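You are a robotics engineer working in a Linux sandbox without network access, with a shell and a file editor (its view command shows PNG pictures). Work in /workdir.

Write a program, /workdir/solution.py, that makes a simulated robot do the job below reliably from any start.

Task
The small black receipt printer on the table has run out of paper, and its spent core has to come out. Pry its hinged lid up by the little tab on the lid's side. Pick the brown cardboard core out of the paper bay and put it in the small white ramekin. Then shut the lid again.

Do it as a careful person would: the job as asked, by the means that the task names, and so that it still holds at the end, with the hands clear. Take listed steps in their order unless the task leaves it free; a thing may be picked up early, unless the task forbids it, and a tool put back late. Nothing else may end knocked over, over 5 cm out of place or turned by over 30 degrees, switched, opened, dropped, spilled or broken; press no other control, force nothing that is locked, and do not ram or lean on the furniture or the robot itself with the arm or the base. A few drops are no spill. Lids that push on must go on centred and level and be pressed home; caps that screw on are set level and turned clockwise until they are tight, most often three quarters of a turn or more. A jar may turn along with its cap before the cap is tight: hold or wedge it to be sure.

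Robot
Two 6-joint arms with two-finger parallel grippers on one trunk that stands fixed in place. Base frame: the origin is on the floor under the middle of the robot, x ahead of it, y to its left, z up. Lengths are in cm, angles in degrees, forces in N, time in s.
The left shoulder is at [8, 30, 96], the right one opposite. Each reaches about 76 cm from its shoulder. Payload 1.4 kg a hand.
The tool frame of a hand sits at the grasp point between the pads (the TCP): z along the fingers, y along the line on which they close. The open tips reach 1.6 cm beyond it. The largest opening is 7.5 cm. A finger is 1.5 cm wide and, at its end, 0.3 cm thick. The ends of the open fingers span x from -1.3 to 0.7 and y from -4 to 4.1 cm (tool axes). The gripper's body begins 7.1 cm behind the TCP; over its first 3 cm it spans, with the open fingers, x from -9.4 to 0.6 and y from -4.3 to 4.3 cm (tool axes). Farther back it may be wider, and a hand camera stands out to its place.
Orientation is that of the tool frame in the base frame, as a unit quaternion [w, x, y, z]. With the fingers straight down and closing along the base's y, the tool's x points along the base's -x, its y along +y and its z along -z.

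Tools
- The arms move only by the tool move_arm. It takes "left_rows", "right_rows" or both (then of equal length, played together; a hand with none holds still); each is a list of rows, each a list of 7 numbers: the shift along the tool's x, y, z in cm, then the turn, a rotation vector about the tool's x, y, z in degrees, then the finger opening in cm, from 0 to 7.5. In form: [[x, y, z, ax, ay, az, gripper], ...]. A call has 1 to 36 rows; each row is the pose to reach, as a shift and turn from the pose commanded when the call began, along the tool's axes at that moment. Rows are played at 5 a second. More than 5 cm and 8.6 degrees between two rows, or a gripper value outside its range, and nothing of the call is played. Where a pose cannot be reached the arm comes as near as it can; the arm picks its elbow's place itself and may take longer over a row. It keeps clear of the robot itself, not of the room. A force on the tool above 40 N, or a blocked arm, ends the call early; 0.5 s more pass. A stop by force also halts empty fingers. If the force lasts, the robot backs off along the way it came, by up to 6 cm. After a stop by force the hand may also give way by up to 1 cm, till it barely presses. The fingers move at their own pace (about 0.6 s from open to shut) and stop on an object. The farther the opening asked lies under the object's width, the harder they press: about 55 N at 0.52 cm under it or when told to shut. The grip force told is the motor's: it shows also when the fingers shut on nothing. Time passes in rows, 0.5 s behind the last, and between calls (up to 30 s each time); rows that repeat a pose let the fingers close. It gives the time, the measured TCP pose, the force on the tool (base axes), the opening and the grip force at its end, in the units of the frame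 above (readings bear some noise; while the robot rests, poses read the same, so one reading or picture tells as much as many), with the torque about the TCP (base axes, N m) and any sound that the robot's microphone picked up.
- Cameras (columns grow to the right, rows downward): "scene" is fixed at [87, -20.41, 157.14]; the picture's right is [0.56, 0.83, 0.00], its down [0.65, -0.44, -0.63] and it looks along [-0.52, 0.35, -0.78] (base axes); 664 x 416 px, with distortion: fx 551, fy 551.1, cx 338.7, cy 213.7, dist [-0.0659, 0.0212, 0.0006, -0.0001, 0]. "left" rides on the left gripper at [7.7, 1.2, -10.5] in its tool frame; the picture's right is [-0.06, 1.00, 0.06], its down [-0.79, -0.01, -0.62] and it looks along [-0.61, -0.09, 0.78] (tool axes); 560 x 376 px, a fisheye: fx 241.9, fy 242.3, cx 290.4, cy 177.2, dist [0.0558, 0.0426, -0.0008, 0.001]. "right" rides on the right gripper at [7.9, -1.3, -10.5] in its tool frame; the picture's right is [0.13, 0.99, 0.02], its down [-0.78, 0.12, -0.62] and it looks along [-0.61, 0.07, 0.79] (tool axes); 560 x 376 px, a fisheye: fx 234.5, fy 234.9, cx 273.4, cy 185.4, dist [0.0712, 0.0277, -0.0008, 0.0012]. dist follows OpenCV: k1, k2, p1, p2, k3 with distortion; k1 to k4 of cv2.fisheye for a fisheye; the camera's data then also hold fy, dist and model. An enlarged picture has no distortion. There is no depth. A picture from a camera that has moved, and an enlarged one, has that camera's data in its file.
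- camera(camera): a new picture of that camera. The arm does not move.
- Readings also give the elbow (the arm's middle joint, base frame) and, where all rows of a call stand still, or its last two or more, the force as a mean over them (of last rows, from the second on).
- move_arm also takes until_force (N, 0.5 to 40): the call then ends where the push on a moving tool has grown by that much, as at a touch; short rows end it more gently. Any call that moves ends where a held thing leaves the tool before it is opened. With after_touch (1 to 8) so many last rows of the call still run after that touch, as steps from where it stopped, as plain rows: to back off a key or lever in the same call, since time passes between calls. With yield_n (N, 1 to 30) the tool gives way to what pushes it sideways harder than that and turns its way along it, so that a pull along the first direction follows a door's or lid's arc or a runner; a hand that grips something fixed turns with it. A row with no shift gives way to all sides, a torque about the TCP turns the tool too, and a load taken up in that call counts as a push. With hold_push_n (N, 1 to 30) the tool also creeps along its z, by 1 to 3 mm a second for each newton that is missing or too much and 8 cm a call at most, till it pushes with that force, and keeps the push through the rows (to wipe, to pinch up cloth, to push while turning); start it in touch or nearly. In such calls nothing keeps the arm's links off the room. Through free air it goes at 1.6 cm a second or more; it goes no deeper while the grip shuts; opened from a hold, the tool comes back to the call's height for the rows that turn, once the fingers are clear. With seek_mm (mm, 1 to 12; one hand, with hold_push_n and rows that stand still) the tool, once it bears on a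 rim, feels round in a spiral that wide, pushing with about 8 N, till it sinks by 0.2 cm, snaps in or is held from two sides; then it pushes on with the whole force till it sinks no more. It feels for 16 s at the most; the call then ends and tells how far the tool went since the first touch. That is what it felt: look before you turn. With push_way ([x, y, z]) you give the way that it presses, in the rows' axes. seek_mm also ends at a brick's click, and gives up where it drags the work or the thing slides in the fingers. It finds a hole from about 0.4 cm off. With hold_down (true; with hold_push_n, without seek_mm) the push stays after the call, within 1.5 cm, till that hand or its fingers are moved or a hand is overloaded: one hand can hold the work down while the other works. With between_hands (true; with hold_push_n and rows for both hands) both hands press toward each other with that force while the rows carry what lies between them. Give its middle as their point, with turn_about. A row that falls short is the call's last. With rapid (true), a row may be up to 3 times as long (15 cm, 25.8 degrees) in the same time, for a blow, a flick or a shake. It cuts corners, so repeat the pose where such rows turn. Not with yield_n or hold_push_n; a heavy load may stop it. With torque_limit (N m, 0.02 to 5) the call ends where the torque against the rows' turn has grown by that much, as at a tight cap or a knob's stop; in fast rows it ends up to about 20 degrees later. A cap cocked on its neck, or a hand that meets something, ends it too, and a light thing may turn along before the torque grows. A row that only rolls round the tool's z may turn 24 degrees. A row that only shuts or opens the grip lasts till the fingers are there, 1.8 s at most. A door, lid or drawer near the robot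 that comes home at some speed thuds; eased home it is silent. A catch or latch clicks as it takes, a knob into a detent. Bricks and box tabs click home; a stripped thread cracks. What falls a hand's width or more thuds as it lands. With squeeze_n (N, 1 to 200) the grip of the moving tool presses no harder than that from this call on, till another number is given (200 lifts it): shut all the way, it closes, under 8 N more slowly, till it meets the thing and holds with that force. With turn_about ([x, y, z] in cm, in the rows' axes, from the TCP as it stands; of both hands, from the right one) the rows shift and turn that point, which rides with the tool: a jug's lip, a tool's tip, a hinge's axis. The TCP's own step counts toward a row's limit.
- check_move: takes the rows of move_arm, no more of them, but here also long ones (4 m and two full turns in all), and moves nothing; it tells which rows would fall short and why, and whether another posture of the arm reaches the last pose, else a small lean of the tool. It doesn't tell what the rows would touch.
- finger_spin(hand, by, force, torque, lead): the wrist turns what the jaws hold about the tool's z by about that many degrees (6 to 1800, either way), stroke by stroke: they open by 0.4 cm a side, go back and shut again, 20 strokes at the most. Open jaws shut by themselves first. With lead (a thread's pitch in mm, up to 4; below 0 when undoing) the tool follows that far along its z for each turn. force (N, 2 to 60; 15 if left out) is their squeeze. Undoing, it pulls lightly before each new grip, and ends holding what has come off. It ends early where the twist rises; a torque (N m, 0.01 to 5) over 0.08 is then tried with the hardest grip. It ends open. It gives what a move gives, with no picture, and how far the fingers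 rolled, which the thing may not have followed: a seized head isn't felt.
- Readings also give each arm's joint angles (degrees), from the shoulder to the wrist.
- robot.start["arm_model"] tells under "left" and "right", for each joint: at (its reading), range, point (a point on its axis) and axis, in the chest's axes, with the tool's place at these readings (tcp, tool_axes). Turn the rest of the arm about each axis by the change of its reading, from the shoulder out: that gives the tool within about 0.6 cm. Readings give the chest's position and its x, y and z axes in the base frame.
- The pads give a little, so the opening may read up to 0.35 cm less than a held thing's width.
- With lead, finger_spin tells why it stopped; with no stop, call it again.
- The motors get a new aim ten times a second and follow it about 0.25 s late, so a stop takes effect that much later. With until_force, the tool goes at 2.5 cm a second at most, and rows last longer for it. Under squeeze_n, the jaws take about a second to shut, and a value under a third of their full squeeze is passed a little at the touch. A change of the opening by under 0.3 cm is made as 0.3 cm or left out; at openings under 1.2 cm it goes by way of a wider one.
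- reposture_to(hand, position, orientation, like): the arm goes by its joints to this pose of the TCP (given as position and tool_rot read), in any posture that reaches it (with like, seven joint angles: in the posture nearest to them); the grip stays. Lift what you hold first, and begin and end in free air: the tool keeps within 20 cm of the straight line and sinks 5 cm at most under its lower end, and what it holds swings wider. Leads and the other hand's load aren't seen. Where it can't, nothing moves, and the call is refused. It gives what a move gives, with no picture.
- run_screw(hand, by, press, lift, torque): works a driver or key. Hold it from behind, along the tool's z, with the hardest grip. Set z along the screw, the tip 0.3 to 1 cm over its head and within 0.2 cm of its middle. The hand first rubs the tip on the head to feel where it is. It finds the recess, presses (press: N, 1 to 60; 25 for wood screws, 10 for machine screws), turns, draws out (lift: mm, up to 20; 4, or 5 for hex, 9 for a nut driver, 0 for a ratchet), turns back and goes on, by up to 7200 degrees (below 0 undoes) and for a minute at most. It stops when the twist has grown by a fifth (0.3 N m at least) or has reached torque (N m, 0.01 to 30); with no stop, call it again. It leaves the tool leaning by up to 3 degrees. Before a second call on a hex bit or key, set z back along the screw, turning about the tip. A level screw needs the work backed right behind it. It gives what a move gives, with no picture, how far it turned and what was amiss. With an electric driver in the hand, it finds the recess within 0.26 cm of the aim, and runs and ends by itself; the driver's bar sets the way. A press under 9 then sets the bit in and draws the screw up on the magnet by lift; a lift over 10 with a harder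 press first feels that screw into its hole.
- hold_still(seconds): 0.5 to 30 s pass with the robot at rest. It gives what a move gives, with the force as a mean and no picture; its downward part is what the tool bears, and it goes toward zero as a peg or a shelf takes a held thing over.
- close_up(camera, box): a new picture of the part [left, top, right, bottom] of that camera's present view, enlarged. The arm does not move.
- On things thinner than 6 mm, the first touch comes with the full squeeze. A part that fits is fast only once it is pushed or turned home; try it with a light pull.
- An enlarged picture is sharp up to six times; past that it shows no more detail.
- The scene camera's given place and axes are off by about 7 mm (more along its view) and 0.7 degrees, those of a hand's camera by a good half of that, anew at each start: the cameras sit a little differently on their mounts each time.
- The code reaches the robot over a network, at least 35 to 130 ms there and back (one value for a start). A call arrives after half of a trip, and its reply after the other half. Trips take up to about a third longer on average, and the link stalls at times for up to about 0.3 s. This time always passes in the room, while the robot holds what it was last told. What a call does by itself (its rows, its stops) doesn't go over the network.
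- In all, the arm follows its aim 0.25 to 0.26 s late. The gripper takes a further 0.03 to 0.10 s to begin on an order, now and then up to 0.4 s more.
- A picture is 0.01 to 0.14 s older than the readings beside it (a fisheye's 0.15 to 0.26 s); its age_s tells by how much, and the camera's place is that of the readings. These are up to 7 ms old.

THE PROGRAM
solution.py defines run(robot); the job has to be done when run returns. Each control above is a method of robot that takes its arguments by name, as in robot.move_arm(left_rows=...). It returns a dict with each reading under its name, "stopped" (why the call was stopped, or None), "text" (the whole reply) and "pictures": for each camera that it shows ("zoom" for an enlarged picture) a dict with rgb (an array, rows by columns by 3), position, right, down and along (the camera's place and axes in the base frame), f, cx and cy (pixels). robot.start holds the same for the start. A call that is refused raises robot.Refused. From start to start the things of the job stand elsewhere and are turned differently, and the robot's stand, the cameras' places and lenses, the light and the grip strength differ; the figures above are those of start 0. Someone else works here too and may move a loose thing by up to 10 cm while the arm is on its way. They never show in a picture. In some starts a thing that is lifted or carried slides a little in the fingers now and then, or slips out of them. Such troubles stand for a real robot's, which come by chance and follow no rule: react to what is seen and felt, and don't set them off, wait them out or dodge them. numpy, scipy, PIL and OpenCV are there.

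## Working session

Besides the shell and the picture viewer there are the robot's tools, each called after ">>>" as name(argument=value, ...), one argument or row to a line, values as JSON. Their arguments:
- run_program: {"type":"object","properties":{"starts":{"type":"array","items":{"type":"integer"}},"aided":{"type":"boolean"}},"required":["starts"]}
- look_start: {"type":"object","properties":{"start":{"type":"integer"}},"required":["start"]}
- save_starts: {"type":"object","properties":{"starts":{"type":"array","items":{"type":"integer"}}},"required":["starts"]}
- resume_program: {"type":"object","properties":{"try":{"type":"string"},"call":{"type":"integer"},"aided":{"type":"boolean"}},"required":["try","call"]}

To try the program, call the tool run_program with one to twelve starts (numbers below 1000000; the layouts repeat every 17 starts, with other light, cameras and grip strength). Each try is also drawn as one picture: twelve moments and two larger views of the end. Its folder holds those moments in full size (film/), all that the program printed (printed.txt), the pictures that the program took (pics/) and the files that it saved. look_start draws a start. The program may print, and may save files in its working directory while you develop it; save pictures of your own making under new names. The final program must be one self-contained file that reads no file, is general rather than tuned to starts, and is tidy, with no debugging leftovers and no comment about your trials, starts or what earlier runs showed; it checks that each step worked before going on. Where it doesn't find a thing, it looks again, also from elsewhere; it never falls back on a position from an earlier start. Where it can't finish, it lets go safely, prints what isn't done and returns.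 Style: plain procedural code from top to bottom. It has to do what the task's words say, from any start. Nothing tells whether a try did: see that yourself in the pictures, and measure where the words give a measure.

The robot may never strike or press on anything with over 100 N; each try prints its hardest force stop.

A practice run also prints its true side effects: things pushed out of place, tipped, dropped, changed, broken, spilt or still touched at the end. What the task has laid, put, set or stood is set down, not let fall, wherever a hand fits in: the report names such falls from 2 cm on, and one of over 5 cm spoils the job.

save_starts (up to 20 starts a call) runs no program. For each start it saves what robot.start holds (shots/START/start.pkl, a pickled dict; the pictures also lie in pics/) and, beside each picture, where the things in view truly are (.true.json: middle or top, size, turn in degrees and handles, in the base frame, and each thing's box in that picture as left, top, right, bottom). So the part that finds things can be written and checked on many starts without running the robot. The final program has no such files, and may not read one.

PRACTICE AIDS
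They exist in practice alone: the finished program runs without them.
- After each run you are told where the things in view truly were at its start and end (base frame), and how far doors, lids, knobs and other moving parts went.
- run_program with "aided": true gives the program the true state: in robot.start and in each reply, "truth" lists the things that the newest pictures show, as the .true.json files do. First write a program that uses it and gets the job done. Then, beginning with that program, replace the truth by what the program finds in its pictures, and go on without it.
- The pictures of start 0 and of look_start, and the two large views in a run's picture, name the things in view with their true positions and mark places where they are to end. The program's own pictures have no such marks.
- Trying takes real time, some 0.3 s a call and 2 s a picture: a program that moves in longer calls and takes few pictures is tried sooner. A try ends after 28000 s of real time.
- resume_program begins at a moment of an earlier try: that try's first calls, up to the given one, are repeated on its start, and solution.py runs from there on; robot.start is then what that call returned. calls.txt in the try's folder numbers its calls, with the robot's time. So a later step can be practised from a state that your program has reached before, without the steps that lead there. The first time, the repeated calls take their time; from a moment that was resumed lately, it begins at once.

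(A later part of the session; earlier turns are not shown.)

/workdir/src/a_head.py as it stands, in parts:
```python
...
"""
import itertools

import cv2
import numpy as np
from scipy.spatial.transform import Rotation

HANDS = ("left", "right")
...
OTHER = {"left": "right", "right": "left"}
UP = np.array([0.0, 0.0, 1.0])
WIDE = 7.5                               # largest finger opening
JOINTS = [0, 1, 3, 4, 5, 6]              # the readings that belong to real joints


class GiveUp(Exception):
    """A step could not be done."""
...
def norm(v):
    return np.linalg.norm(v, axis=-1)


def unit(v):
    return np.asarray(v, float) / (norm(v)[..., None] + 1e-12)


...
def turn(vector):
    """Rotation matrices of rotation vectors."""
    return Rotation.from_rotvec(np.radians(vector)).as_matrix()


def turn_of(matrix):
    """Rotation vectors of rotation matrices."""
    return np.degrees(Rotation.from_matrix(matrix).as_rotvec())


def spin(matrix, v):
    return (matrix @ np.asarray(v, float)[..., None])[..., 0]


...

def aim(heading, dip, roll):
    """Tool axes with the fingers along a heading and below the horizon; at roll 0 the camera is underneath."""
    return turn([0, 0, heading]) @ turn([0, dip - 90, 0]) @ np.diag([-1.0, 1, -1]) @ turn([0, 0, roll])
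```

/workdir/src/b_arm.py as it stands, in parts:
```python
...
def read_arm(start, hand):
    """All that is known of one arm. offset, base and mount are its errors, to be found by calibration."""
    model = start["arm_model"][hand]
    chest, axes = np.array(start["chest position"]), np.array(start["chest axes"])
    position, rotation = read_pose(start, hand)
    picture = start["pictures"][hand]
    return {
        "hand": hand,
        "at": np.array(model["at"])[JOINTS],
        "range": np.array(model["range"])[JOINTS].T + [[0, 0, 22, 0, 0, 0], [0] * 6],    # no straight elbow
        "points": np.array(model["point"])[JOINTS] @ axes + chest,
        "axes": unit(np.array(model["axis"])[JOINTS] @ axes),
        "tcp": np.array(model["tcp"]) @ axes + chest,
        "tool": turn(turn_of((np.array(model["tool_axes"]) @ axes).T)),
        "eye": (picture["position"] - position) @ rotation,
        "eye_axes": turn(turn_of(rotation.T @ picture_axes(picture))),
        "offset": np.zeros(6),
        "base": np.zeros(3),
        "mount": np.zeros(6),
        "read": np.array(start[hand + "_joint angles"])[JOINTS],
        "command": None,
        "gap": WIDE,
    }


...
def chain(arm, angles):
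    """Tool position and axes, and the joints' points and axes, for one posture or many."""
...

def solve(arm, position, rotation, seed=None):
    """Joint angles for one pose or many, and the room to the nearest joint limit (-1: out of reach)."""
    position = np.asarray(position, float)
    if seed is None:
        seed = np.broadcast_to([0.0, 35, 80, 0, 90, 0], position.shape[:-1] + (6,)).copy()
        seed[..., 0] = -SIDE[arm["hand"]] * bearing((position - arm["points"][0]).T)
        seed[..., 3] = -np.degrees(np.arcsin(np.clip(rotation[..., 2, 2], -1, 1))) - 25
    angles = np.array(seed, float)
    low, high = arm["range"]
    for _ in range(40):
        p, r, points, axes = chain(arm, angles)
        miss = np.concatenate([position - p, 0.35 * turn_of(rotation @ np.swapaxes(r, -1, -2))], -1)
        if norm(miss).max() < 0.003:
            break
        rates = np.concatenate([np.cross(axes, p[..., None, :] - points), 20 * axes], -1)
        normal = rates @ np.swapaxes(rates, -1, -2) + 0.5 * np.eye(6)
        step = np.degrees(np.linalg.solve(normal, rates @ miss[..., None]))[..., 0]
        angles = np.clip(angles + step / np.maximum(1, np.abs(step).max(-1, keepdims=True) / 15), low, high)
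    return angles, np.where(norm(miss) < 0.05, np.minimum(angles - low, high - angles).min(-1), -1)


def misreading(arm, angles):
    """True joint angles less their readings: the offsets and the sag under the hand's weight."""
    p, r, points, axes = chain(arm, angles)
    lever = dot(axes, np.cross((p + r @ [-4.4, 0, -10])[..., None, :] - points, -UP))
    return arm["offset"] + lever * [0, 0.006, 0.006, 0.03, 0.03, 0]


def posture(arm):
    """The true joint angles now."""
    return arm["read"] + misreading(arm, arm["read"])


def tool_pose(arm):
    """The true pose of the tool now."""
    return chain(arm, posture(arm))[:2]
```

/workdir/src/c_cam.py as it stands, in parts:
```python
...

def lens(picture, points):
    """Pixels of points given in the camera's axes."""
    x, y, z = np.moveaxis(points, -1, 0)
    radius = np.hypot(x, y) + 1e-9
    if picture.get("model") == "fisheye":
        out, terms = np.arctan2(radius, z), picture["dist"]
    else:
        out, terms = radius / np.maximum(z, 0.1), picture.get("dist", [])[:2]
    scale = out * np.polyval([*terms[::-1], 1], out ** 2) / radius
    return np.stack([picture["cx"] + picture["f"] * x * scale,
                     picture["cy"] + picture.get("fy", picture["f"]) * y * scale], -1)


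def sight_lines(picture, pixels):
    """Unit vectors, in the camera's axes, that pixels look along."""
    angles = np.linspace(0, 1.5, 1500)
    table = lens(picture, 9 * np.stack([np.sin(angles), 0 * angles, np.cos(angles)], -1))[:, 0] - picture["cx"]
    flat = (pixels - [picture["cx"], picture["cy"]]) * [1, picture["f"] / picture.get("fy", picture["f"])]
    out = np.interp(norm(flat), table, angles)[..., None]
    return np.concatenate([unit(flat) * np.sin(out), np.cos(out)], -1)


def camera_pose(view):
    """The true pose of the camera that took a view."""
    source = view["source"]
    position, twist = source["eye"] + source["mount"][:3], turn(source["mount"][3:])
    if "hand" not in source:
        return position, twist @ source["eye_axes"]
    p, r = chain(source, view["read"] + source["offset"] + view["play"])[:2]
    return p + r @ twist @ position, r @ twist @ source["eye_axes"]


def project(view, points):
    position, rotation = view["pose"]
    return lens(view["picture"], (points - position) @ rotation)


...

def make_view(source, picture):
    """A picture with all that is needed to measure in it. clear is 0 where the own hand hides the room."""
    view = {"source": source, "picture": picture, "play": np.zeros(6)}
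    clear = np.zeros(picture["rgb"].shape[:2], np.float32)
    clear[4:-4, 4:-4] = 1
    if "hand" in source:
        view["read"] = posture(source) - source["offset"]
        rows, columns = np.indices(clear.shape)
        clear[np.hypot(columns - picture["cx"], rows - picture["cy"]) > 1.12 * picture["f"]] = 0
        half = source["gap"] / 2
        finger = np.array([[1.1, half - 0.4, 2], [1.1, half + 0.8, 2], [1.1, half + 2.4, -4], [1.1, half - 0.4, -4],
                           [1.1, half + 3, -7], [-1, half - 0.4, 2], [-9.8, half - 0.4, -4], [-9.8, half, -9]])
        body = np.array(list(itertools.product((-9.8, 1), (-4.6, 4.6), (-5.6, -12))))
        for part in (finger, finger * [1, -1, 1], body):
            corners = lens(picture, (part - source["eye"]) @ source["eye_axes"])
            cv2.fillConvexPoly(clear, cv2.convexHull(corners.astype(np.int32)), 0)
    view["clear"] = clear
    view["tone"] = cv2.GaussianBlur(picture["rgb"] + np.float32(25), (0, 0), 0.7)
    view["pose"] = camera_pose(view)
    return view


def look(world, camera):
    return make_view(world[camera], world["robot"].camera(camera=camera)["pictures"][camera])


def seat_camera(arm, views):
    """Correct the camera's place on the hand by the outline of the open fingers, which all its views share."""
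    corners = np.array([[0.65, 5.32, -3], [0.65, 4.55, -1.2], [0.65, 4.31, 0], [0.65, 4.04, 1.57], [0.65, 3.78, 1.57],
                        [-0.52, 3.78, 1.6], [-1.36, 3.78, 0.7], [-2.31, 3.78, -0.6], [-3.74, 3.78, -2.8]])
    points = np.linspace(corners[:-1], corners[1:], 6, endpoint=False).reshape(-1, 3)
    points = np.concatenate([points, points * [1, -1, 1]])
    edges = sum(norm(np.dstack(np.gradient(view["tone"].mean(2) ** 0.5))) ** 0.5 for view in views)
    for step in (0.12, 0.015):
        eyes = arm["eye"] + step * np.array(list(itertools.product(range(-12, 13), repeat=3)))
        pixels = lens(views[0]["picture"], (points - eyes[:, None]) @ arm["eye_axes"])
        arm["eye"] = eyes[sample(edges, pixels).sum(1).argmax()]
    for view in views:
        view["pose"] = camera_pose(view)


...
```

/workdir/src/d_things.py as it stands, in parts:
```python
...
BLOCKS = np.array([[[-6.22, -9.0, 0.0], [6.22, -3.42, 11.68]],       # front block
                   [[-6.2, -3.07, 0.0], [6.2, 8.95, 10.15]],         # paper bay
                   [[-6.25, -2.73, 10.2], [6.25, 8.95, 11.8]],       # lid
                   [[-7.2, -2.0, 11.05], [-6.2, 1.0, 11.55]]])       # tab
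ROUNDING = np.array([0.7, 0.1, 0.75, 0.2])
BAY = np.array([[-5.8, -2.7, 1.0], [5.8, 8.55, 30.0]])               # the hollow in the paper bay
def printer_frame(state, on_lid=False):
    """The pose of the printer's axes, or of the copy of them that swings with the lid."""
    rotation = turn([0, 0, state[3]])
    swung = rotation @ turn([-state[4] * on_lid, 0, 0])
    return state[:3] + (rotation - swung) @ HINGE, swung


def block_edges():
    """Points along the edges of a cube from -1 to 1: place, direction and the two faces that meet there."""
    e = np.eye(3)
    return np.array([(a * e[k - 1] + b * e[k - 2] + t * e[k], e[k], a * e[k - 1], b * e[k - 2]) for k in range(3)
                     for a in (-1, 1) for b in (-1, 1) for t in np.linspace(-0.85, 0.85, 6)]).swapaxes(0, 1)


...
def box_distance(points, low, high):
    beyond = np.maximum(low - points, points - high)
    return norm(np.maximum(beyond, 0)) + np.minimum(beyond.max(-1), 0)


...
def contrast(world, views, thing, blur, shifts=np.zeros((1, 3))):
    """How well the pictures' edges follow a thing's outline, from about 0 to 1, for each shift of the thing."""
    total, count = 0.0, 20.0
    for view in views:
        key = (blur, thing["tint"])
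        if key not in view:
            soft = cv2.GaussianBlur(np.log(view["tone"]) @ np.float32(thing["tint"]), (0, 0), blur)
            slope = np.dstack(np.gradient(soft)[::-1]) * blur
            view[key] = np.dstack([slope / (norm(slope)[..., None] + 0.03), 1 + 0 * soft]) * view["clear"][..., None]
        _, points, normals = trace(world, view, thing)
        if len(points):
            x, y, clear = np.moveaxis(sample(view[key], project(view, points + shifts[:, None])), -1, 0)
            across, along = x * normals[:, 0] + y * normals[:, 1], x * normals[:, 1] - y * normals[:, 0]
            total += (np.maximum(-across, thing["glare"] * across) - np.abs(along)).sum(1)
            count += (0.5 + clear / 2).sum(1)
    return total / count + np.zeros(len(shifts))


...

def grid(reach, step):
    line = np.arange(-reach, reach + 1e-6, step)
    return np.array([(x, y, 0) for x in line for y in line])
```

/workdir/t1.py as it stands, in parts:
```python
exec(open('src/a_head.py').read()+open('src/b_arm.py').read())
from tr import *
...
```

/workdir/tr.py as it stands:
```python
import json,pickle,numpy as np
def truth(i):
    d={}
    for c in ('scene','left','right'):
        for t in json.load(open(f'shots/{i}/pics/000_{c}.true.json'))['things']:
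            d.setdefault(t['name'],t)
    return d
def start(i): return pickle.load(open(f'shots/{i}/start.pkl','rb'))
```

View /workdir/runs/012_start11/film.png

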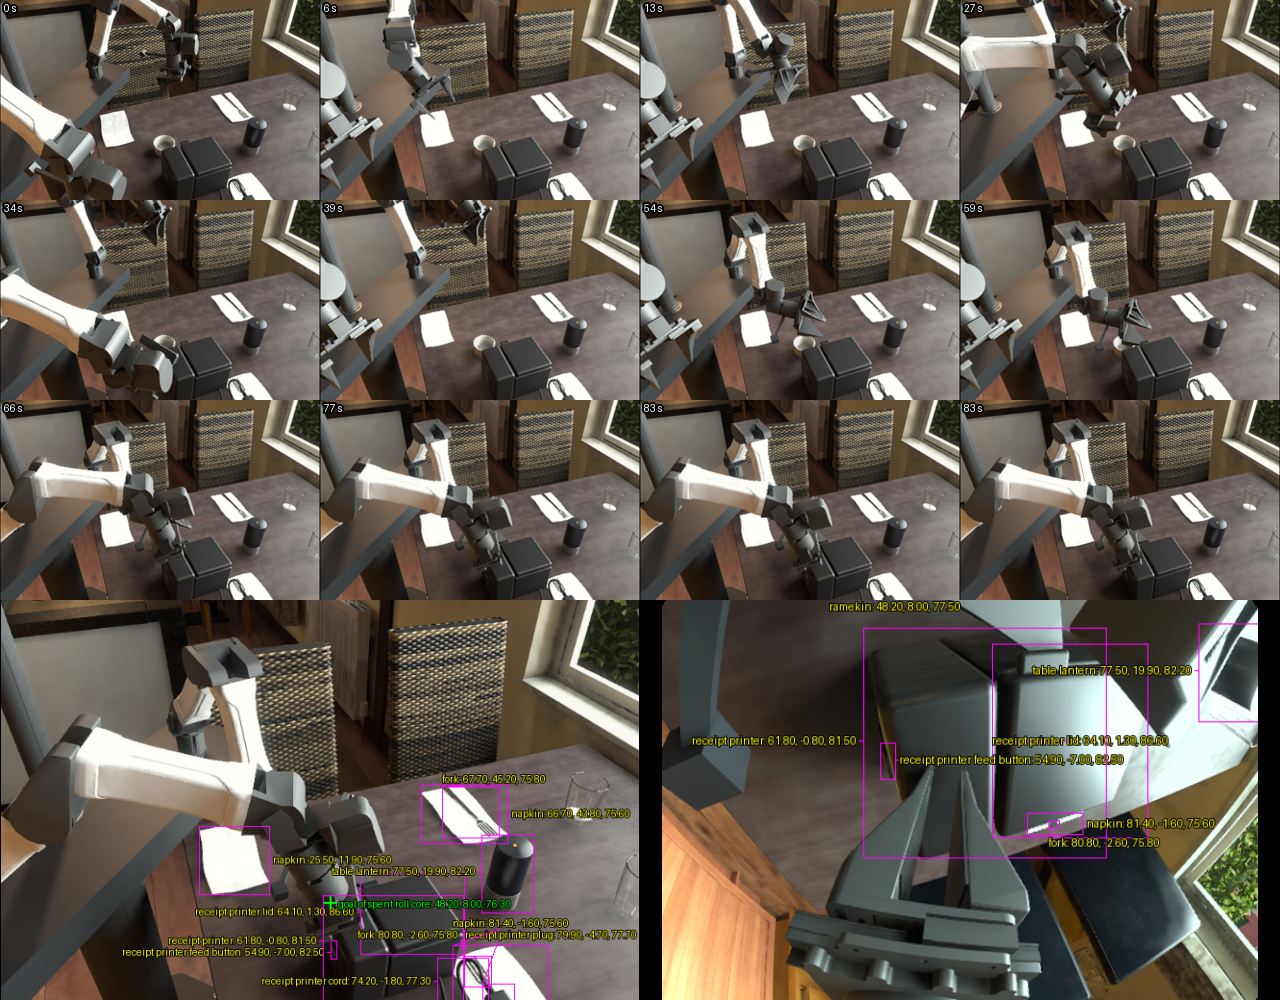

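```bash
cd /workdir && cat t5.py; python3 - <<'E'
from tr import *
import os
for i in sorted(map(int,os.listdir('shots'))):
    t=truth(i);print(i,t['receipt printer lid']['now'],t['receipt printer']['size'],end=' | ')
E
```

```text
from dev import *
PLAY=[.12,.1,.12,.12,.12,.2]
def home(a): return a['base']+a['tcp']-chain(a,a['at']+misreading(a,a['at']))[0]
def unk(w,V): return [u for h in HANDS for u in ((w[h],'offset',0,[.4,.4,.4,3,3,3]),(w[h],'mount',0,[.05,.03,.07,.3,.3,.3]),(w[h],'base',home(w[h]),[.2]*3))]+[(v,'play',0,PLAY) for v in V[1:]]
if __name__=='__main__':
  W=[]
  for i in S8:
    w,V=load8(i);t=time.time()
    for h in HANDS: seat_camera(w[h],[v for v in V if v['source'] is w[h]])
    P=match_views(V[1:]);M=[(match_misses,p) for p in P]
    for sc in (30,10,4,2): adjust(unk(w,V),M,sc)
    tp,tr=tstate(i);pr=w['printer']={'state':tp+[.8,-.8,1,5,0],'tint':(-.33,-.33,-.33),'glare':.8}
    for reach in (14,10,7,5): adjust([(pr,'state',tp,[3,3,3,9,.01])],[edge_term(w,v,pr,reach) for v in V[1:]],2*reach)
    s1=pr['state']-tp
    for reach in (5,3,2): adjust(unk(w,V)+[(pr,'state',tp,[3,3,3,9,.01])],M+[edge_term(w,v,pr,reach) for v in V[1:]],reach)
    print(i,s1[:4],(pr['state']-tp)[:4],'%.1f'%(time.time()-t),np.array([contrast(w,[v],pr,1)[0] for v in V]))
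    for v in V:
        for k in [k for k in v if isinstance(k,tuple)]: del v[k]
    pickle.dump((w,V,P),open(f'v/fi{i}.pkl','wb'))
    ra={'state':tr.copy(),'tint':(.33,.33,.33),'glare':.3,'taper':.9,'lip':.4};t=time.time()
    G=grid(7.35,.7);C=[];z=pr['state'][2]
    for x in (36,51,66):
     for y in (-30,-15,0,15,30):
        ra['state']=np.array([x,y,z,0,0,4.2,4.05]);s=contrast(w,V[1:],ra,2,G);C.append((s.max(),*(G[s.argmax()][:2]+[x,y])))
    C=np.array(sorted(C)[::-1]);far=C[norm(C[:,1:3]-tr[:2])>4][0]
    ra['state'][:2]=C[0][1:3];U=[(ra,'state',ra['state'].copy(),[2,2,.1,.01,.01,.4,.3])]
    for reach in (6,4,3,2): adjust(U,[edge_term(w,v,ra,reach) for v in V[1:]],reach)
    print('    ',C[0],far,ra['state']-tr,contrast(w,V[1:],ra,1),'%.1f'%(time.time()-t))
0 -0.0 [12.5, 18.0, 11.8] | 1 -0.0 [12.5, 18.0, 11.8] | 2 -0.0 [12.5, 18.0, 11.8] | 3 -0.0 [12.5, 18.0, 11.8] | 4 -0.0 [12.5, 18.0, 11.8] | 5 -0.0 [12.5, 18.0, 11.8] | 6 -0.0 [12.5, 18.0, 11.8] | 7 -0.0 [12.5, 18.0, 11.8] | 8 -0.0 [12.5, 18.0, 11.8] | 9 -0.0 [12.5, 18.0, 11.8] | 10 -0.0 [12.5, 18.0, 11.8] | 11 -0.0 [12.5, 18.0, 11.8] | 12 -0.0 [12.5, 18.0, 11.8] | 13 -0.0 [12.5, 18.0, 11.8] | 14 -0.0 [12.5, 18.0, 11.8] | 15 -0.0 [12.5, 18.0, 11.8] | 16 -0.0 [12.5, 18.0, 11.8] | 17 -0.0 [12.5, 18.0, 11.8] | 18 -0.0 [12.5, 18.0, 11.8] | 19 -0.0 [12.5, 18.0, 11.8] | 20 -0.0 [12.5, 18.0, 11.8] | 21 -0.0 [12.5, 18.0, 11.8] | 22 -0.0 [12.5, 18.0, 11.8] | 23 -0.0 [12.5, 18.0, 11.8] | 24 -0.0 [12.5, 18.0, 11.8] | 25 -0.0 [12.5, 18.0, 11.8] | 26 -0.0 [12.5, 18.0, 11.8] | 27 -0.0 [12.5, 18.0, 11.8] | 28 -0.0 [12.5, 18.0, 11.8] | 29 -0.0 [12.5, 18.0, 11.8] | 30 -0.0 [12.5, 18.0, 11.8] | 31 -0.0 [12.5, 18.0, 11.8] | 32 -0.0 [12.5, 18.0, 11.8] | 33 -0.0 [12.5, 18.0, 11.8] | 34 -0.0 [12.5, 18.0, 11.8] | 37 -0.0 [12.5, 18.0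, 11.8] | 41 -0.0 [12.5, 18.0, 11.8] | 
```

```bash
cd /workdir && cp -r src src_v1 && python3 - <<'E'
import re
def sub(f,a,b,n=1):
    s=open(f).read();assert a in s,(f,a);open(f,'w').write(s.replace(a,b))
sub('src/a_head.py','''def aim(heading, dip, roll):
    """Tool axes with the fingers along a heading and below the horizon; at roll 0 the camera is underneath."""
    return turn([0, 0, heading]) @ turn([0, dip - 90, 0]) @ np.diag([-1.0, 1, -1]) @ turn([0, 0, roll])
''','''def aim(ways):
    """Tool axes for the fingers' heading, their dip below the horizon and a roll (0: the camera is underneath)."""
    return Rotation.from_euler("ZYZ", np.add(ways, [0, 90, 0]), degrees=True).as_matrix()


def combine(*values):
    return np.array(list(itertools.product(*values)), float)


def grid(reach, step):
    line = step * np.arange(-round(reach / step), round(reach / step) + 1)
    return combine(line, line, [0])
''')
sub('src/b_arm.py','''        "command": None,
        "gap": WIDE,
''','''        "command": None,                 # the joint readings last commanded
        "unsure": False,                 # whether a move has ended short of that command
        "gap": WIDE,
        "load": [],                      # balls that cover what the hand holds
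        "sweep": [],                     # postures that the other arm has to keep clear of
''')
sub('src/b_arm.py','''def solve(arm''','''def limits(arm):
    """The range of true joint angles in which their readings are in range, too."""
    return arm["range"] + [np.maximum(arm["offset"], 0), np.minimum(arm["offset"], 0)]


def solve(arm''')
sub('src/b_arm.py','low, high = arm["range"]\n','low, high = limits(arm)\n')
sub('src/b_arm.py','''def tool_pose(arm):
    """The true pose of the tool now."""
    return chain(arm, posture(arm))[:2]
''','''def tool_point(arm, tip):
    """Where a point of the tool truly is now."""
    position, rotation = chain(arm, posture(arm))[:2]
    return position + rotation @ tip


def strain(arm, angles, tip, force):
    """How far the soft joints have to be commanded beyond a posture for a point of the tool to press with a force."""
    p, r, points, axes = chain(arm, angles)
    return np.cross(axes, (p + r @ tip)[..., None, :] - points) @ force / [140, 140, 140, 17.5, 17.5, 17.5]


def arm_balls(arm, angles, gap):
    """Balls that cover the hand and the forearm: their centres, their radii and the room wanted around them."""
    balls = list(arm["load"])
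    for z in np.linspace(1.4, -6.4, 12):
        radius = np.interp(z, [-5, -3, -1.2, 1.6], [1.2, 0.75, 0.38, 0.15])
        width = np.interp(z, [-5.4, -4.2, -2.8, -0.6, 1.6], [9.4, 6.2, 4.2, 2.35, 0.5])
        balls += [(x, side * (gap / 2 + radius), z, radius, 0.5)
                  for x in np.linspace(0.65 - radius, radius - width, 3) for side in (-1, 1)]
    balls += [(x, y, -8.3, 1.5, 1.2) for x in (-8.3, -5.7, -3.1, -0.5) for y in (-3.2, -1, 1, 3.2)]
    balls += [(-4.4, 0, z, 3.1, 1.5) for z in (-11, -14.5, -18)] + [(x, 0, -12.4, 1.2, 1.2) for x in (0, 2, 4, 6)]
    balls += [(*arm["eye"] - back * arm["eye_axes"][:, 2], radius, 1.2) for back, radius in ((1, 0.9), (2.2, 1.7))]
    balls = np.array(balls)
    p, r, points, axes = chain(arm, angles)
    links = [points[..., 4, :] - 3 * axes[..., 4, :], *np.linspace(points[..., 3, :], points[..., 2, :], 6)]
    centres = np.concatenate([p[..., None, :] + balls[:, :3] @ np.swapaxes(r, -1, -2), np.stack(links, -2)], -2)
    return centres, np.append(balls[:, 3], [4.0] * 7), np.append(balls[:, 4], [2.0] * 7)
''')
s=open('src/c_cam.py').read()
a=s.index('def lens');b=s.index('def sight_lines')
s=s[:a]+'''def lens(picture, points):
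    """Pixels of points given in the axes of a hand's fisheye camera."""
    x, y, z = np.moveaxis(points, -1, 0)
    radius = np.hypot(x, y) + 1e-9
    out = np.arctan2(radius, z)
    scale = out * np.polyval([*picture["dist"][::-1], 1], out ** 2) / radius
    return np.stack([picture["cx"] + picture["f"] * x * scale, picture["cy"] + picture["fy"] * y * scale], -1)


'''+s[b:]
s=s.replace('picture.get("fy", picture["f"])','picture["fy"]').replace('lens(picture, 9 * np.stack(','lens(picture, np.stack(')
a=s.index('def camera_pose');b=s.index('def project')
s=s[:a]+'''def camera_pose(view):
    """The true pose of the camera that took a view."""
    arm = view["arm"]
    p, r = chain(arm, view["read"] + arm["offset"] + view["play"])[:2]
    r = r @ turn(arm["mount"][3:])
    return p + r @ (arm["eye"] + arm["mount"][:3]), r @ arm["eye_axes"]


'''+s[b:]
a=s.index('def make_view');b=s.index('def seat_camera')
s=s[:a]+'''def look(world, arm):
    """A new picture from a hand, with all that is needed to measure in it. clear is 0 where the robot is in the way."""
    picture = world["robot"].camera(camera=arm["hand"])["pictures"][arm["hand"]]
    view = {"arm": arm, "picture": picture, "read": posture(arm) - arm["offset"], "play": np.zeros(6),
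            "tone": cv2.GaussianBlur(picture["rgb"] + np.float32(25), (0, 0), 0.7)}
    view["pose"] = camera_pose(view)
    clear = view["clear"] = np.zeros(picture["rgb"].shape[:2], np.float32)
    rows, columns = np.indices(clear.shape)
    clear[4:-4, 4:-4] = np.hypot(columns - picture["cx"], rows - picture["cy"])[4:-4, 4:-4] < 1.12 * picture["f"]
    finger = np.array([[1.1, -0.4, 2], [1.1, 0.8, 2], [1.1, 2.4, -4], [1.1, -0.4, -4], [1.1, 3, -7], [-1, -0.4, 2],
                       [-9.8, -0.4, -4], [-9.8, 0, -9]]) + [0, arm["gap"] / 2, 0]
    for part in (finger, finger * [1, -1, 1], combine((-9.8, 1), (-4.6, 4.6), (-5.6, -12))):
        corners = lens(picture, (part - arm["eye"]) @ arm["eye_axes"])
        cv2.fillConvexPoly(clear, cv2.convexHull(corners.astype(np.int32)), 0)
    other = world[OTHER[arm["hand"]]]
    load = list(zip(*arm_balls(arm, posture(arm), arm["gap"])))[:len(arm["load"])]
    for centre, radius, _ in load + list(zip(*arm_balls(other, posture(other), other["gap"]))):
        if (centre - view["pose"][0]) @ view["pose"][1][:, 2] > radius:
            corners = project(view, centre + radius * unit(combine(*[(-1, 0, 1)] * 3)))
            cv2.fillConvexPoly(clear, cv2.convexHull(corners.astype(np.int32)), 0)
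    return view


'''+s[b:]
s=s.replace('np.array(list(itertools.product(range(-12, 13), repeat=3)))','combine(*[range(-12, 13)] * 3)').replace('"source"','"arm"')
s=s.replace('isinstance(a, dict) and "arm" in a','isinstance(a, dict) and "pose" in a')
open('src/c_cam.py','w').write(s)
s=open('src/d_things.py').read()
s=s[:s.index('\n\ndef grid')]
s=s.replace('''def block_edges''','''def on_printer(world, point, lid=0):
    """A point given in the printer's axes, swung about the hinge by the angle `lid`."""
    origin, axes = printer_frame(np.append(world["printer"]["state"][:4], lid), True)
    return origin + axes @ point


def block_edges''')
s=s.replace('''    total, count = 0.0, 20.0
''','''    total, count = 0.0, 15.0 + 2 * len(views)
''')
open('src/d_things.py','w').write(s)
E
cat > src/e_move.py <<'E'


# ---------------------------------------------------------------- planning

def room_to_things(world, arm, angles, gap, lid=None, touch=None):
    """The least room between an arm and the things, as a share of the room wanted, but not near a point of touch."""
    centres, radii, wanted = arm_balls(arm, angles, gap)
    state = world["printer"]["state"].copy()
    if lid is not None:
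        state[4] = lid
    distances = [centres[..., 2] - state[2]]
    for k, ((low, high), rounding) in enumerate(zip(BLOCKS, ROUNDING / 2)):
        origin, axes = printer_frame(state, k >= 2)
        local = (centres - origin) @ axes
        to_block = box_distance(local, low + rounding, high - rounding) - rounding
        distances.append(np.maximum(to_block, -box_distance(local, *BAY)) if k == 1 else to_block)
    for tube in (world["ramekin"]["state"], world["core"]["state"]):
        if tube is not None:
            axis, length = unit(tube[3:6]), norm(tube[3:6])
            level, aside = (centres - tube[:3]) @ axis, norm(np.cross(centres - tube[:3], axis))
            distances.append(np.hypot(aside - tube[6] + 0.3, level - np.clip(level, 0.3, length - 0.3)) - 0.3)
    share = (np.min(distances, 0) - radii) / wanted
    if touch is not None:
        share[norm(centres - touch[..., None, :]) < 2] = 9
    return share.min(-1)


def room_to_other_arm(world, arm, angles, gap):
    centres, radii, _ = arm_balls(arm, angles, gap)
    other = world[OTHER[arm["hand"]]]
    room = np.full(len(angles), np.inf)
    for theirs, their_radii, _ in (arm_balls(other, a, other["gap"]) for a in [posture(other), *other["sweep"]]):
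        between = cdist(centres.reshape(-1, 3), theirs) - their_radii
        room = np.minimum(room, (between.min(1).reshape(centres.shape[:2]) - radii).min(1))
    return (room - 2.5) / 2


def stage(point, tip, gap, lid=None, lift=0):
    """A place in the room for a point of the tool, with the finger opening, the lid's angle and the upward push."""
    return point, tip, gap, lid, lift


def plan(world, arm, rotations, costs, stages, sway=0.0):
    """The cost and the postures of the best way through some stages; from HOPELESS on it is of no use.

    The tool takes one of the rotations, each with its cost, and may turn by about `sway` from stage to stage.
    """
    changes = (3 - np.einsum("aij,bij->ab", rotations, rotations)) / np.radians(sway + 0.01) ** 2
    total, routes = costs + np.zeros(len(rotations)), np.zeros((len(rotations), 0, 6))
    low, high = limits(arm)
    for point, tip, gap, lid, lift in stages:
        point = np.broadcast_to(point, (len(rotations), 3))
        angles, reached = solve(arm, point - spin(rotations, tip), rotations)
        merit = np.full(len(angles), -1.0)
        if reached.any():
            near = angles[reached]
            rooms = [room_to_things(world, arm, near, gap, lid, point[reached])]
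            for force in {0, lift / 2, lift}:
                command = near + strain(arm, near, tip, force * UP)
                rooms.append(room_to_other_arm(world, arm, command, gap))
                rooms.append(np.minimum(command - low, high - command).min(1) / 12)
            merit[reached] = np.min(rooms, 0)
        before = (total + changes).argmin(1)
        total = (total + changes).min(1) + np.clip(1.5 - merit, 0, 2.5) ** 2 + HOPELESS * (merit < 0.3)
        routes = np.concatenate([routes[before], angles[:, None]], 1)
    return total.min(), routes[total.argmin()]


def best_plan(plans, purpose):
    """The cheapest of some plans, without its cost."""
    best = min(plans, key=lambda item: item[0])
    if best[0] >= HOPELESS:
        raise GiveUp("no hand has room to " + purpose)
    return best[1:]


# ---------------------------------------------------------------- moving

PARK = np.array([-5.0, -12, 100, 60, 90, 0])
FRICTION = np.array([0.1, 0.55, 0.4, 0.3, 0.3, 0.25])       # a joint's lag behind its command


def take_reply(world, reply):
    world["reply"] = reply
    for hand in HANDS:
        world[hand]["read"] = np.array(reply[hand + "_joint angles"])[JOINTS]


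def reposture(world, arm, angles):
    """Go to a posture in free air. After that it is known exactly which pose is commanded."""
    command = angles - misreading(arm, angles)
    position, rotation = chain(arm, command)[:2]
    take_reply(world, world["robot"].reposture_to(
        hand=arm["hand"], position=(position - arm["base"]).tolist(), like=np.insert(command, 2, 0).tolist(),
        orientation=np.roll(Rotation.from_matrix(rotation).as_quat(), 1).tolist()))
    arm["command"], arm["unsure"] = command, False


def drive(world, arm, commands, gap=None, pace=3.0, dwell=0, **options):
    """Command a series of joint readings, at `pace` cm a row. False if the robot stopped or fell short."""
    if gap is not None:
        arm["gap"] = float(gap)
    way, last = [], arm["command"]
    for command in commands:
        p, r = chain(arm, np.linspace(last, command, 9))[:2]
        swing = norm(turn_of(r[1:] @ np.swapaxes(r[:-1], 1, 2))).max()
        count = 8 * max(norm(np.diff(p, axis=0)).max() / pace, swing / min(7.5, 3 * pace))
        way += list(np.linspace(last, command, max(1, int(np.ceil(count))) + 1)[1:])
        last = command
    way += [last] * dwell
    for first in range(0, len(way), 20):
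        part = np.array(way[first:first + 20])
        p0, r0 = chain(arm, arm["command"])[:2]
        p, r = chain(arm, part)[:2]
        rows = np.column_stack([(p - p0) @ r0, turn_of(r0.T @ r), np.full(len(part), arm["gap"])])
        reply = world["robot"].move_arm(**{arm["hand"] + "_rows": rows.tolist()}, **options)
        take_reply(world, reply)
        arm["command"] = arm["read"] if reply["stopped"] else part[-1]
        if reply["stopped"] or "out of reach" in reply["text"]:
            arm["unsure"] = True
            return False
    return True


def go(world, arm, postures, **options):
    """Move through true postures, leading each joint by its friction."""
    postures = np.atleast_2d(postures)
    lead = FRICTION * np.tanh(np.diff(postures, axis=0, prepend=[posture(arm)]) / 0.3)
    return drive(world, arm, postures - misreading(arm, postures) + lead, **options)


def settle(world, arm, angles):
    """Move slowly to a true posture and work off what the joints fall short by. False if something is in the way."""
    if not go(world, arm, angles, pace=1):
        return False
    for _ in range(4):
        miss = norm(chain(arm, angles)[0] - tool_point(arm, [0, 0, 0]))
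        if not 0.15 < miss < 1.5:
            break
        short = angles - posture(arm)
        lead = np.maximum((arm["command"] - arm["read"]) * np.sign(short), FRICTION) * np.tanh(short / 0.1)
        drive(world, arm, [arm["read"] + np.clip(0.8 * short + lead, -2, 2)])
    return miss < 1


def travel(world, arm, angles, gap=None, pace=4.0):
    """Go to a posture through free air, drawing back on the way as far as is needed."""
    start = posture(arm)
    widest = max(gap or 0, arm["gap"])
    routes = []
    for out, back in combine(*[(0, 0.15, 0.35, 0.6, 1)] * 2):
        route = np.array([start, start + out * (PARK - start), angles + back * (PARK - angles), angles])
        way = np.linspace(route[:-1], route[1:], 11)[1:].reshape(-1, 6)
        room = min(room_to_things(world, arm, way, widest).min(), room_to_other_arm(world, arm, way, widest).min())
        routes.append((5 * min(room, 2) - out - back, route))
        if routes[0][0] == 10:
            break
    arrived = go(world, arm, max(routes, key=lambda item: item[0])[1][1:], gap=gap, pace=pace, dwell=1)
    if arrived and arm["unsure"]:
        with contextlib.suppress(world["robot"].Refused):
            reposture(world, arm, angles)
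    return arrived


def step_aside(world, arm, shift, **options):
    position, rotation = chain(arm, posture(arm))[:2]
    return go(world, arm, solve(arm, position + shift, rotation, posture(arm))[0], pace=2, **options)


def park(world, arm):
    for _ in range(3):
        if np.abs(posture(arm) - PARK).max() < 3 or travel(world, arm, PARK):
            return
    raise GiveUp("the " + arm["hand"] + " arm is blocked")


def push(world, arm, rest, tip, force):
    """Lean with a force on what a point of the tool touches at the readings `rest`."""
    beyond = strain(arm, rest + arm["offset"], tip, force)
    return drive(world, arm, [np.clip(rest + beyond + FRICTION * np.tanh(beyond / 0.5), *arm["range"])], pace=1.5)
E
python3 - <<'E'
def sub(f,a,b,n=1):
    s=open(f).read();assert a in s,(f,a);open(f,'w').write(s.replace(a,b))
sub('/workdir/src/b_arm.py','''    """Joint angles for one pose or many, and the room to the nearest joint limit (-1: out of reach)."""''','''    """Joint angles for one pose or many, and whether they reach it."""''')
sub('/workdir/src/b_arm.py','return angles, np.where(norm(miss) < 0.05, np.minimum(angles - low, high - angles).min(-1), -1)','return angles, norm(miss) < 0.05')
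sub('/workdir/src/b_arm.py','[[0, 0, 22, 0, 0, 0], [0] * 6],    # no straight elbow','[[1, 1, 22, 1, 8, 1], [-1, -1, -1, -1, -8, -1]],')
sub('/workdir/src/a_head.py','import itertools\n','import contextlib\nimport itertools\n')
sub('/workdir/src/a_head.py','from scipy.spatial.transform','from scipy.spatial.distance import cdist\nfrom scipy.spatial.transform')
sub('/workdir/src/a_head.py','real joints\n','real joints\nHOPELESS = 100.0                         # the cost of a plan that cannot be carried out\n')
E
python3 - <<'E'
exec(open('/workdir/src_v1/a_head.py').read());a=aim(20,33,47)
exec(open('/workdir/src/a_head.py').read());print(abs(a-aim([20,33,47])).max())
E
```

```text
1.1102230246251565e-16
```

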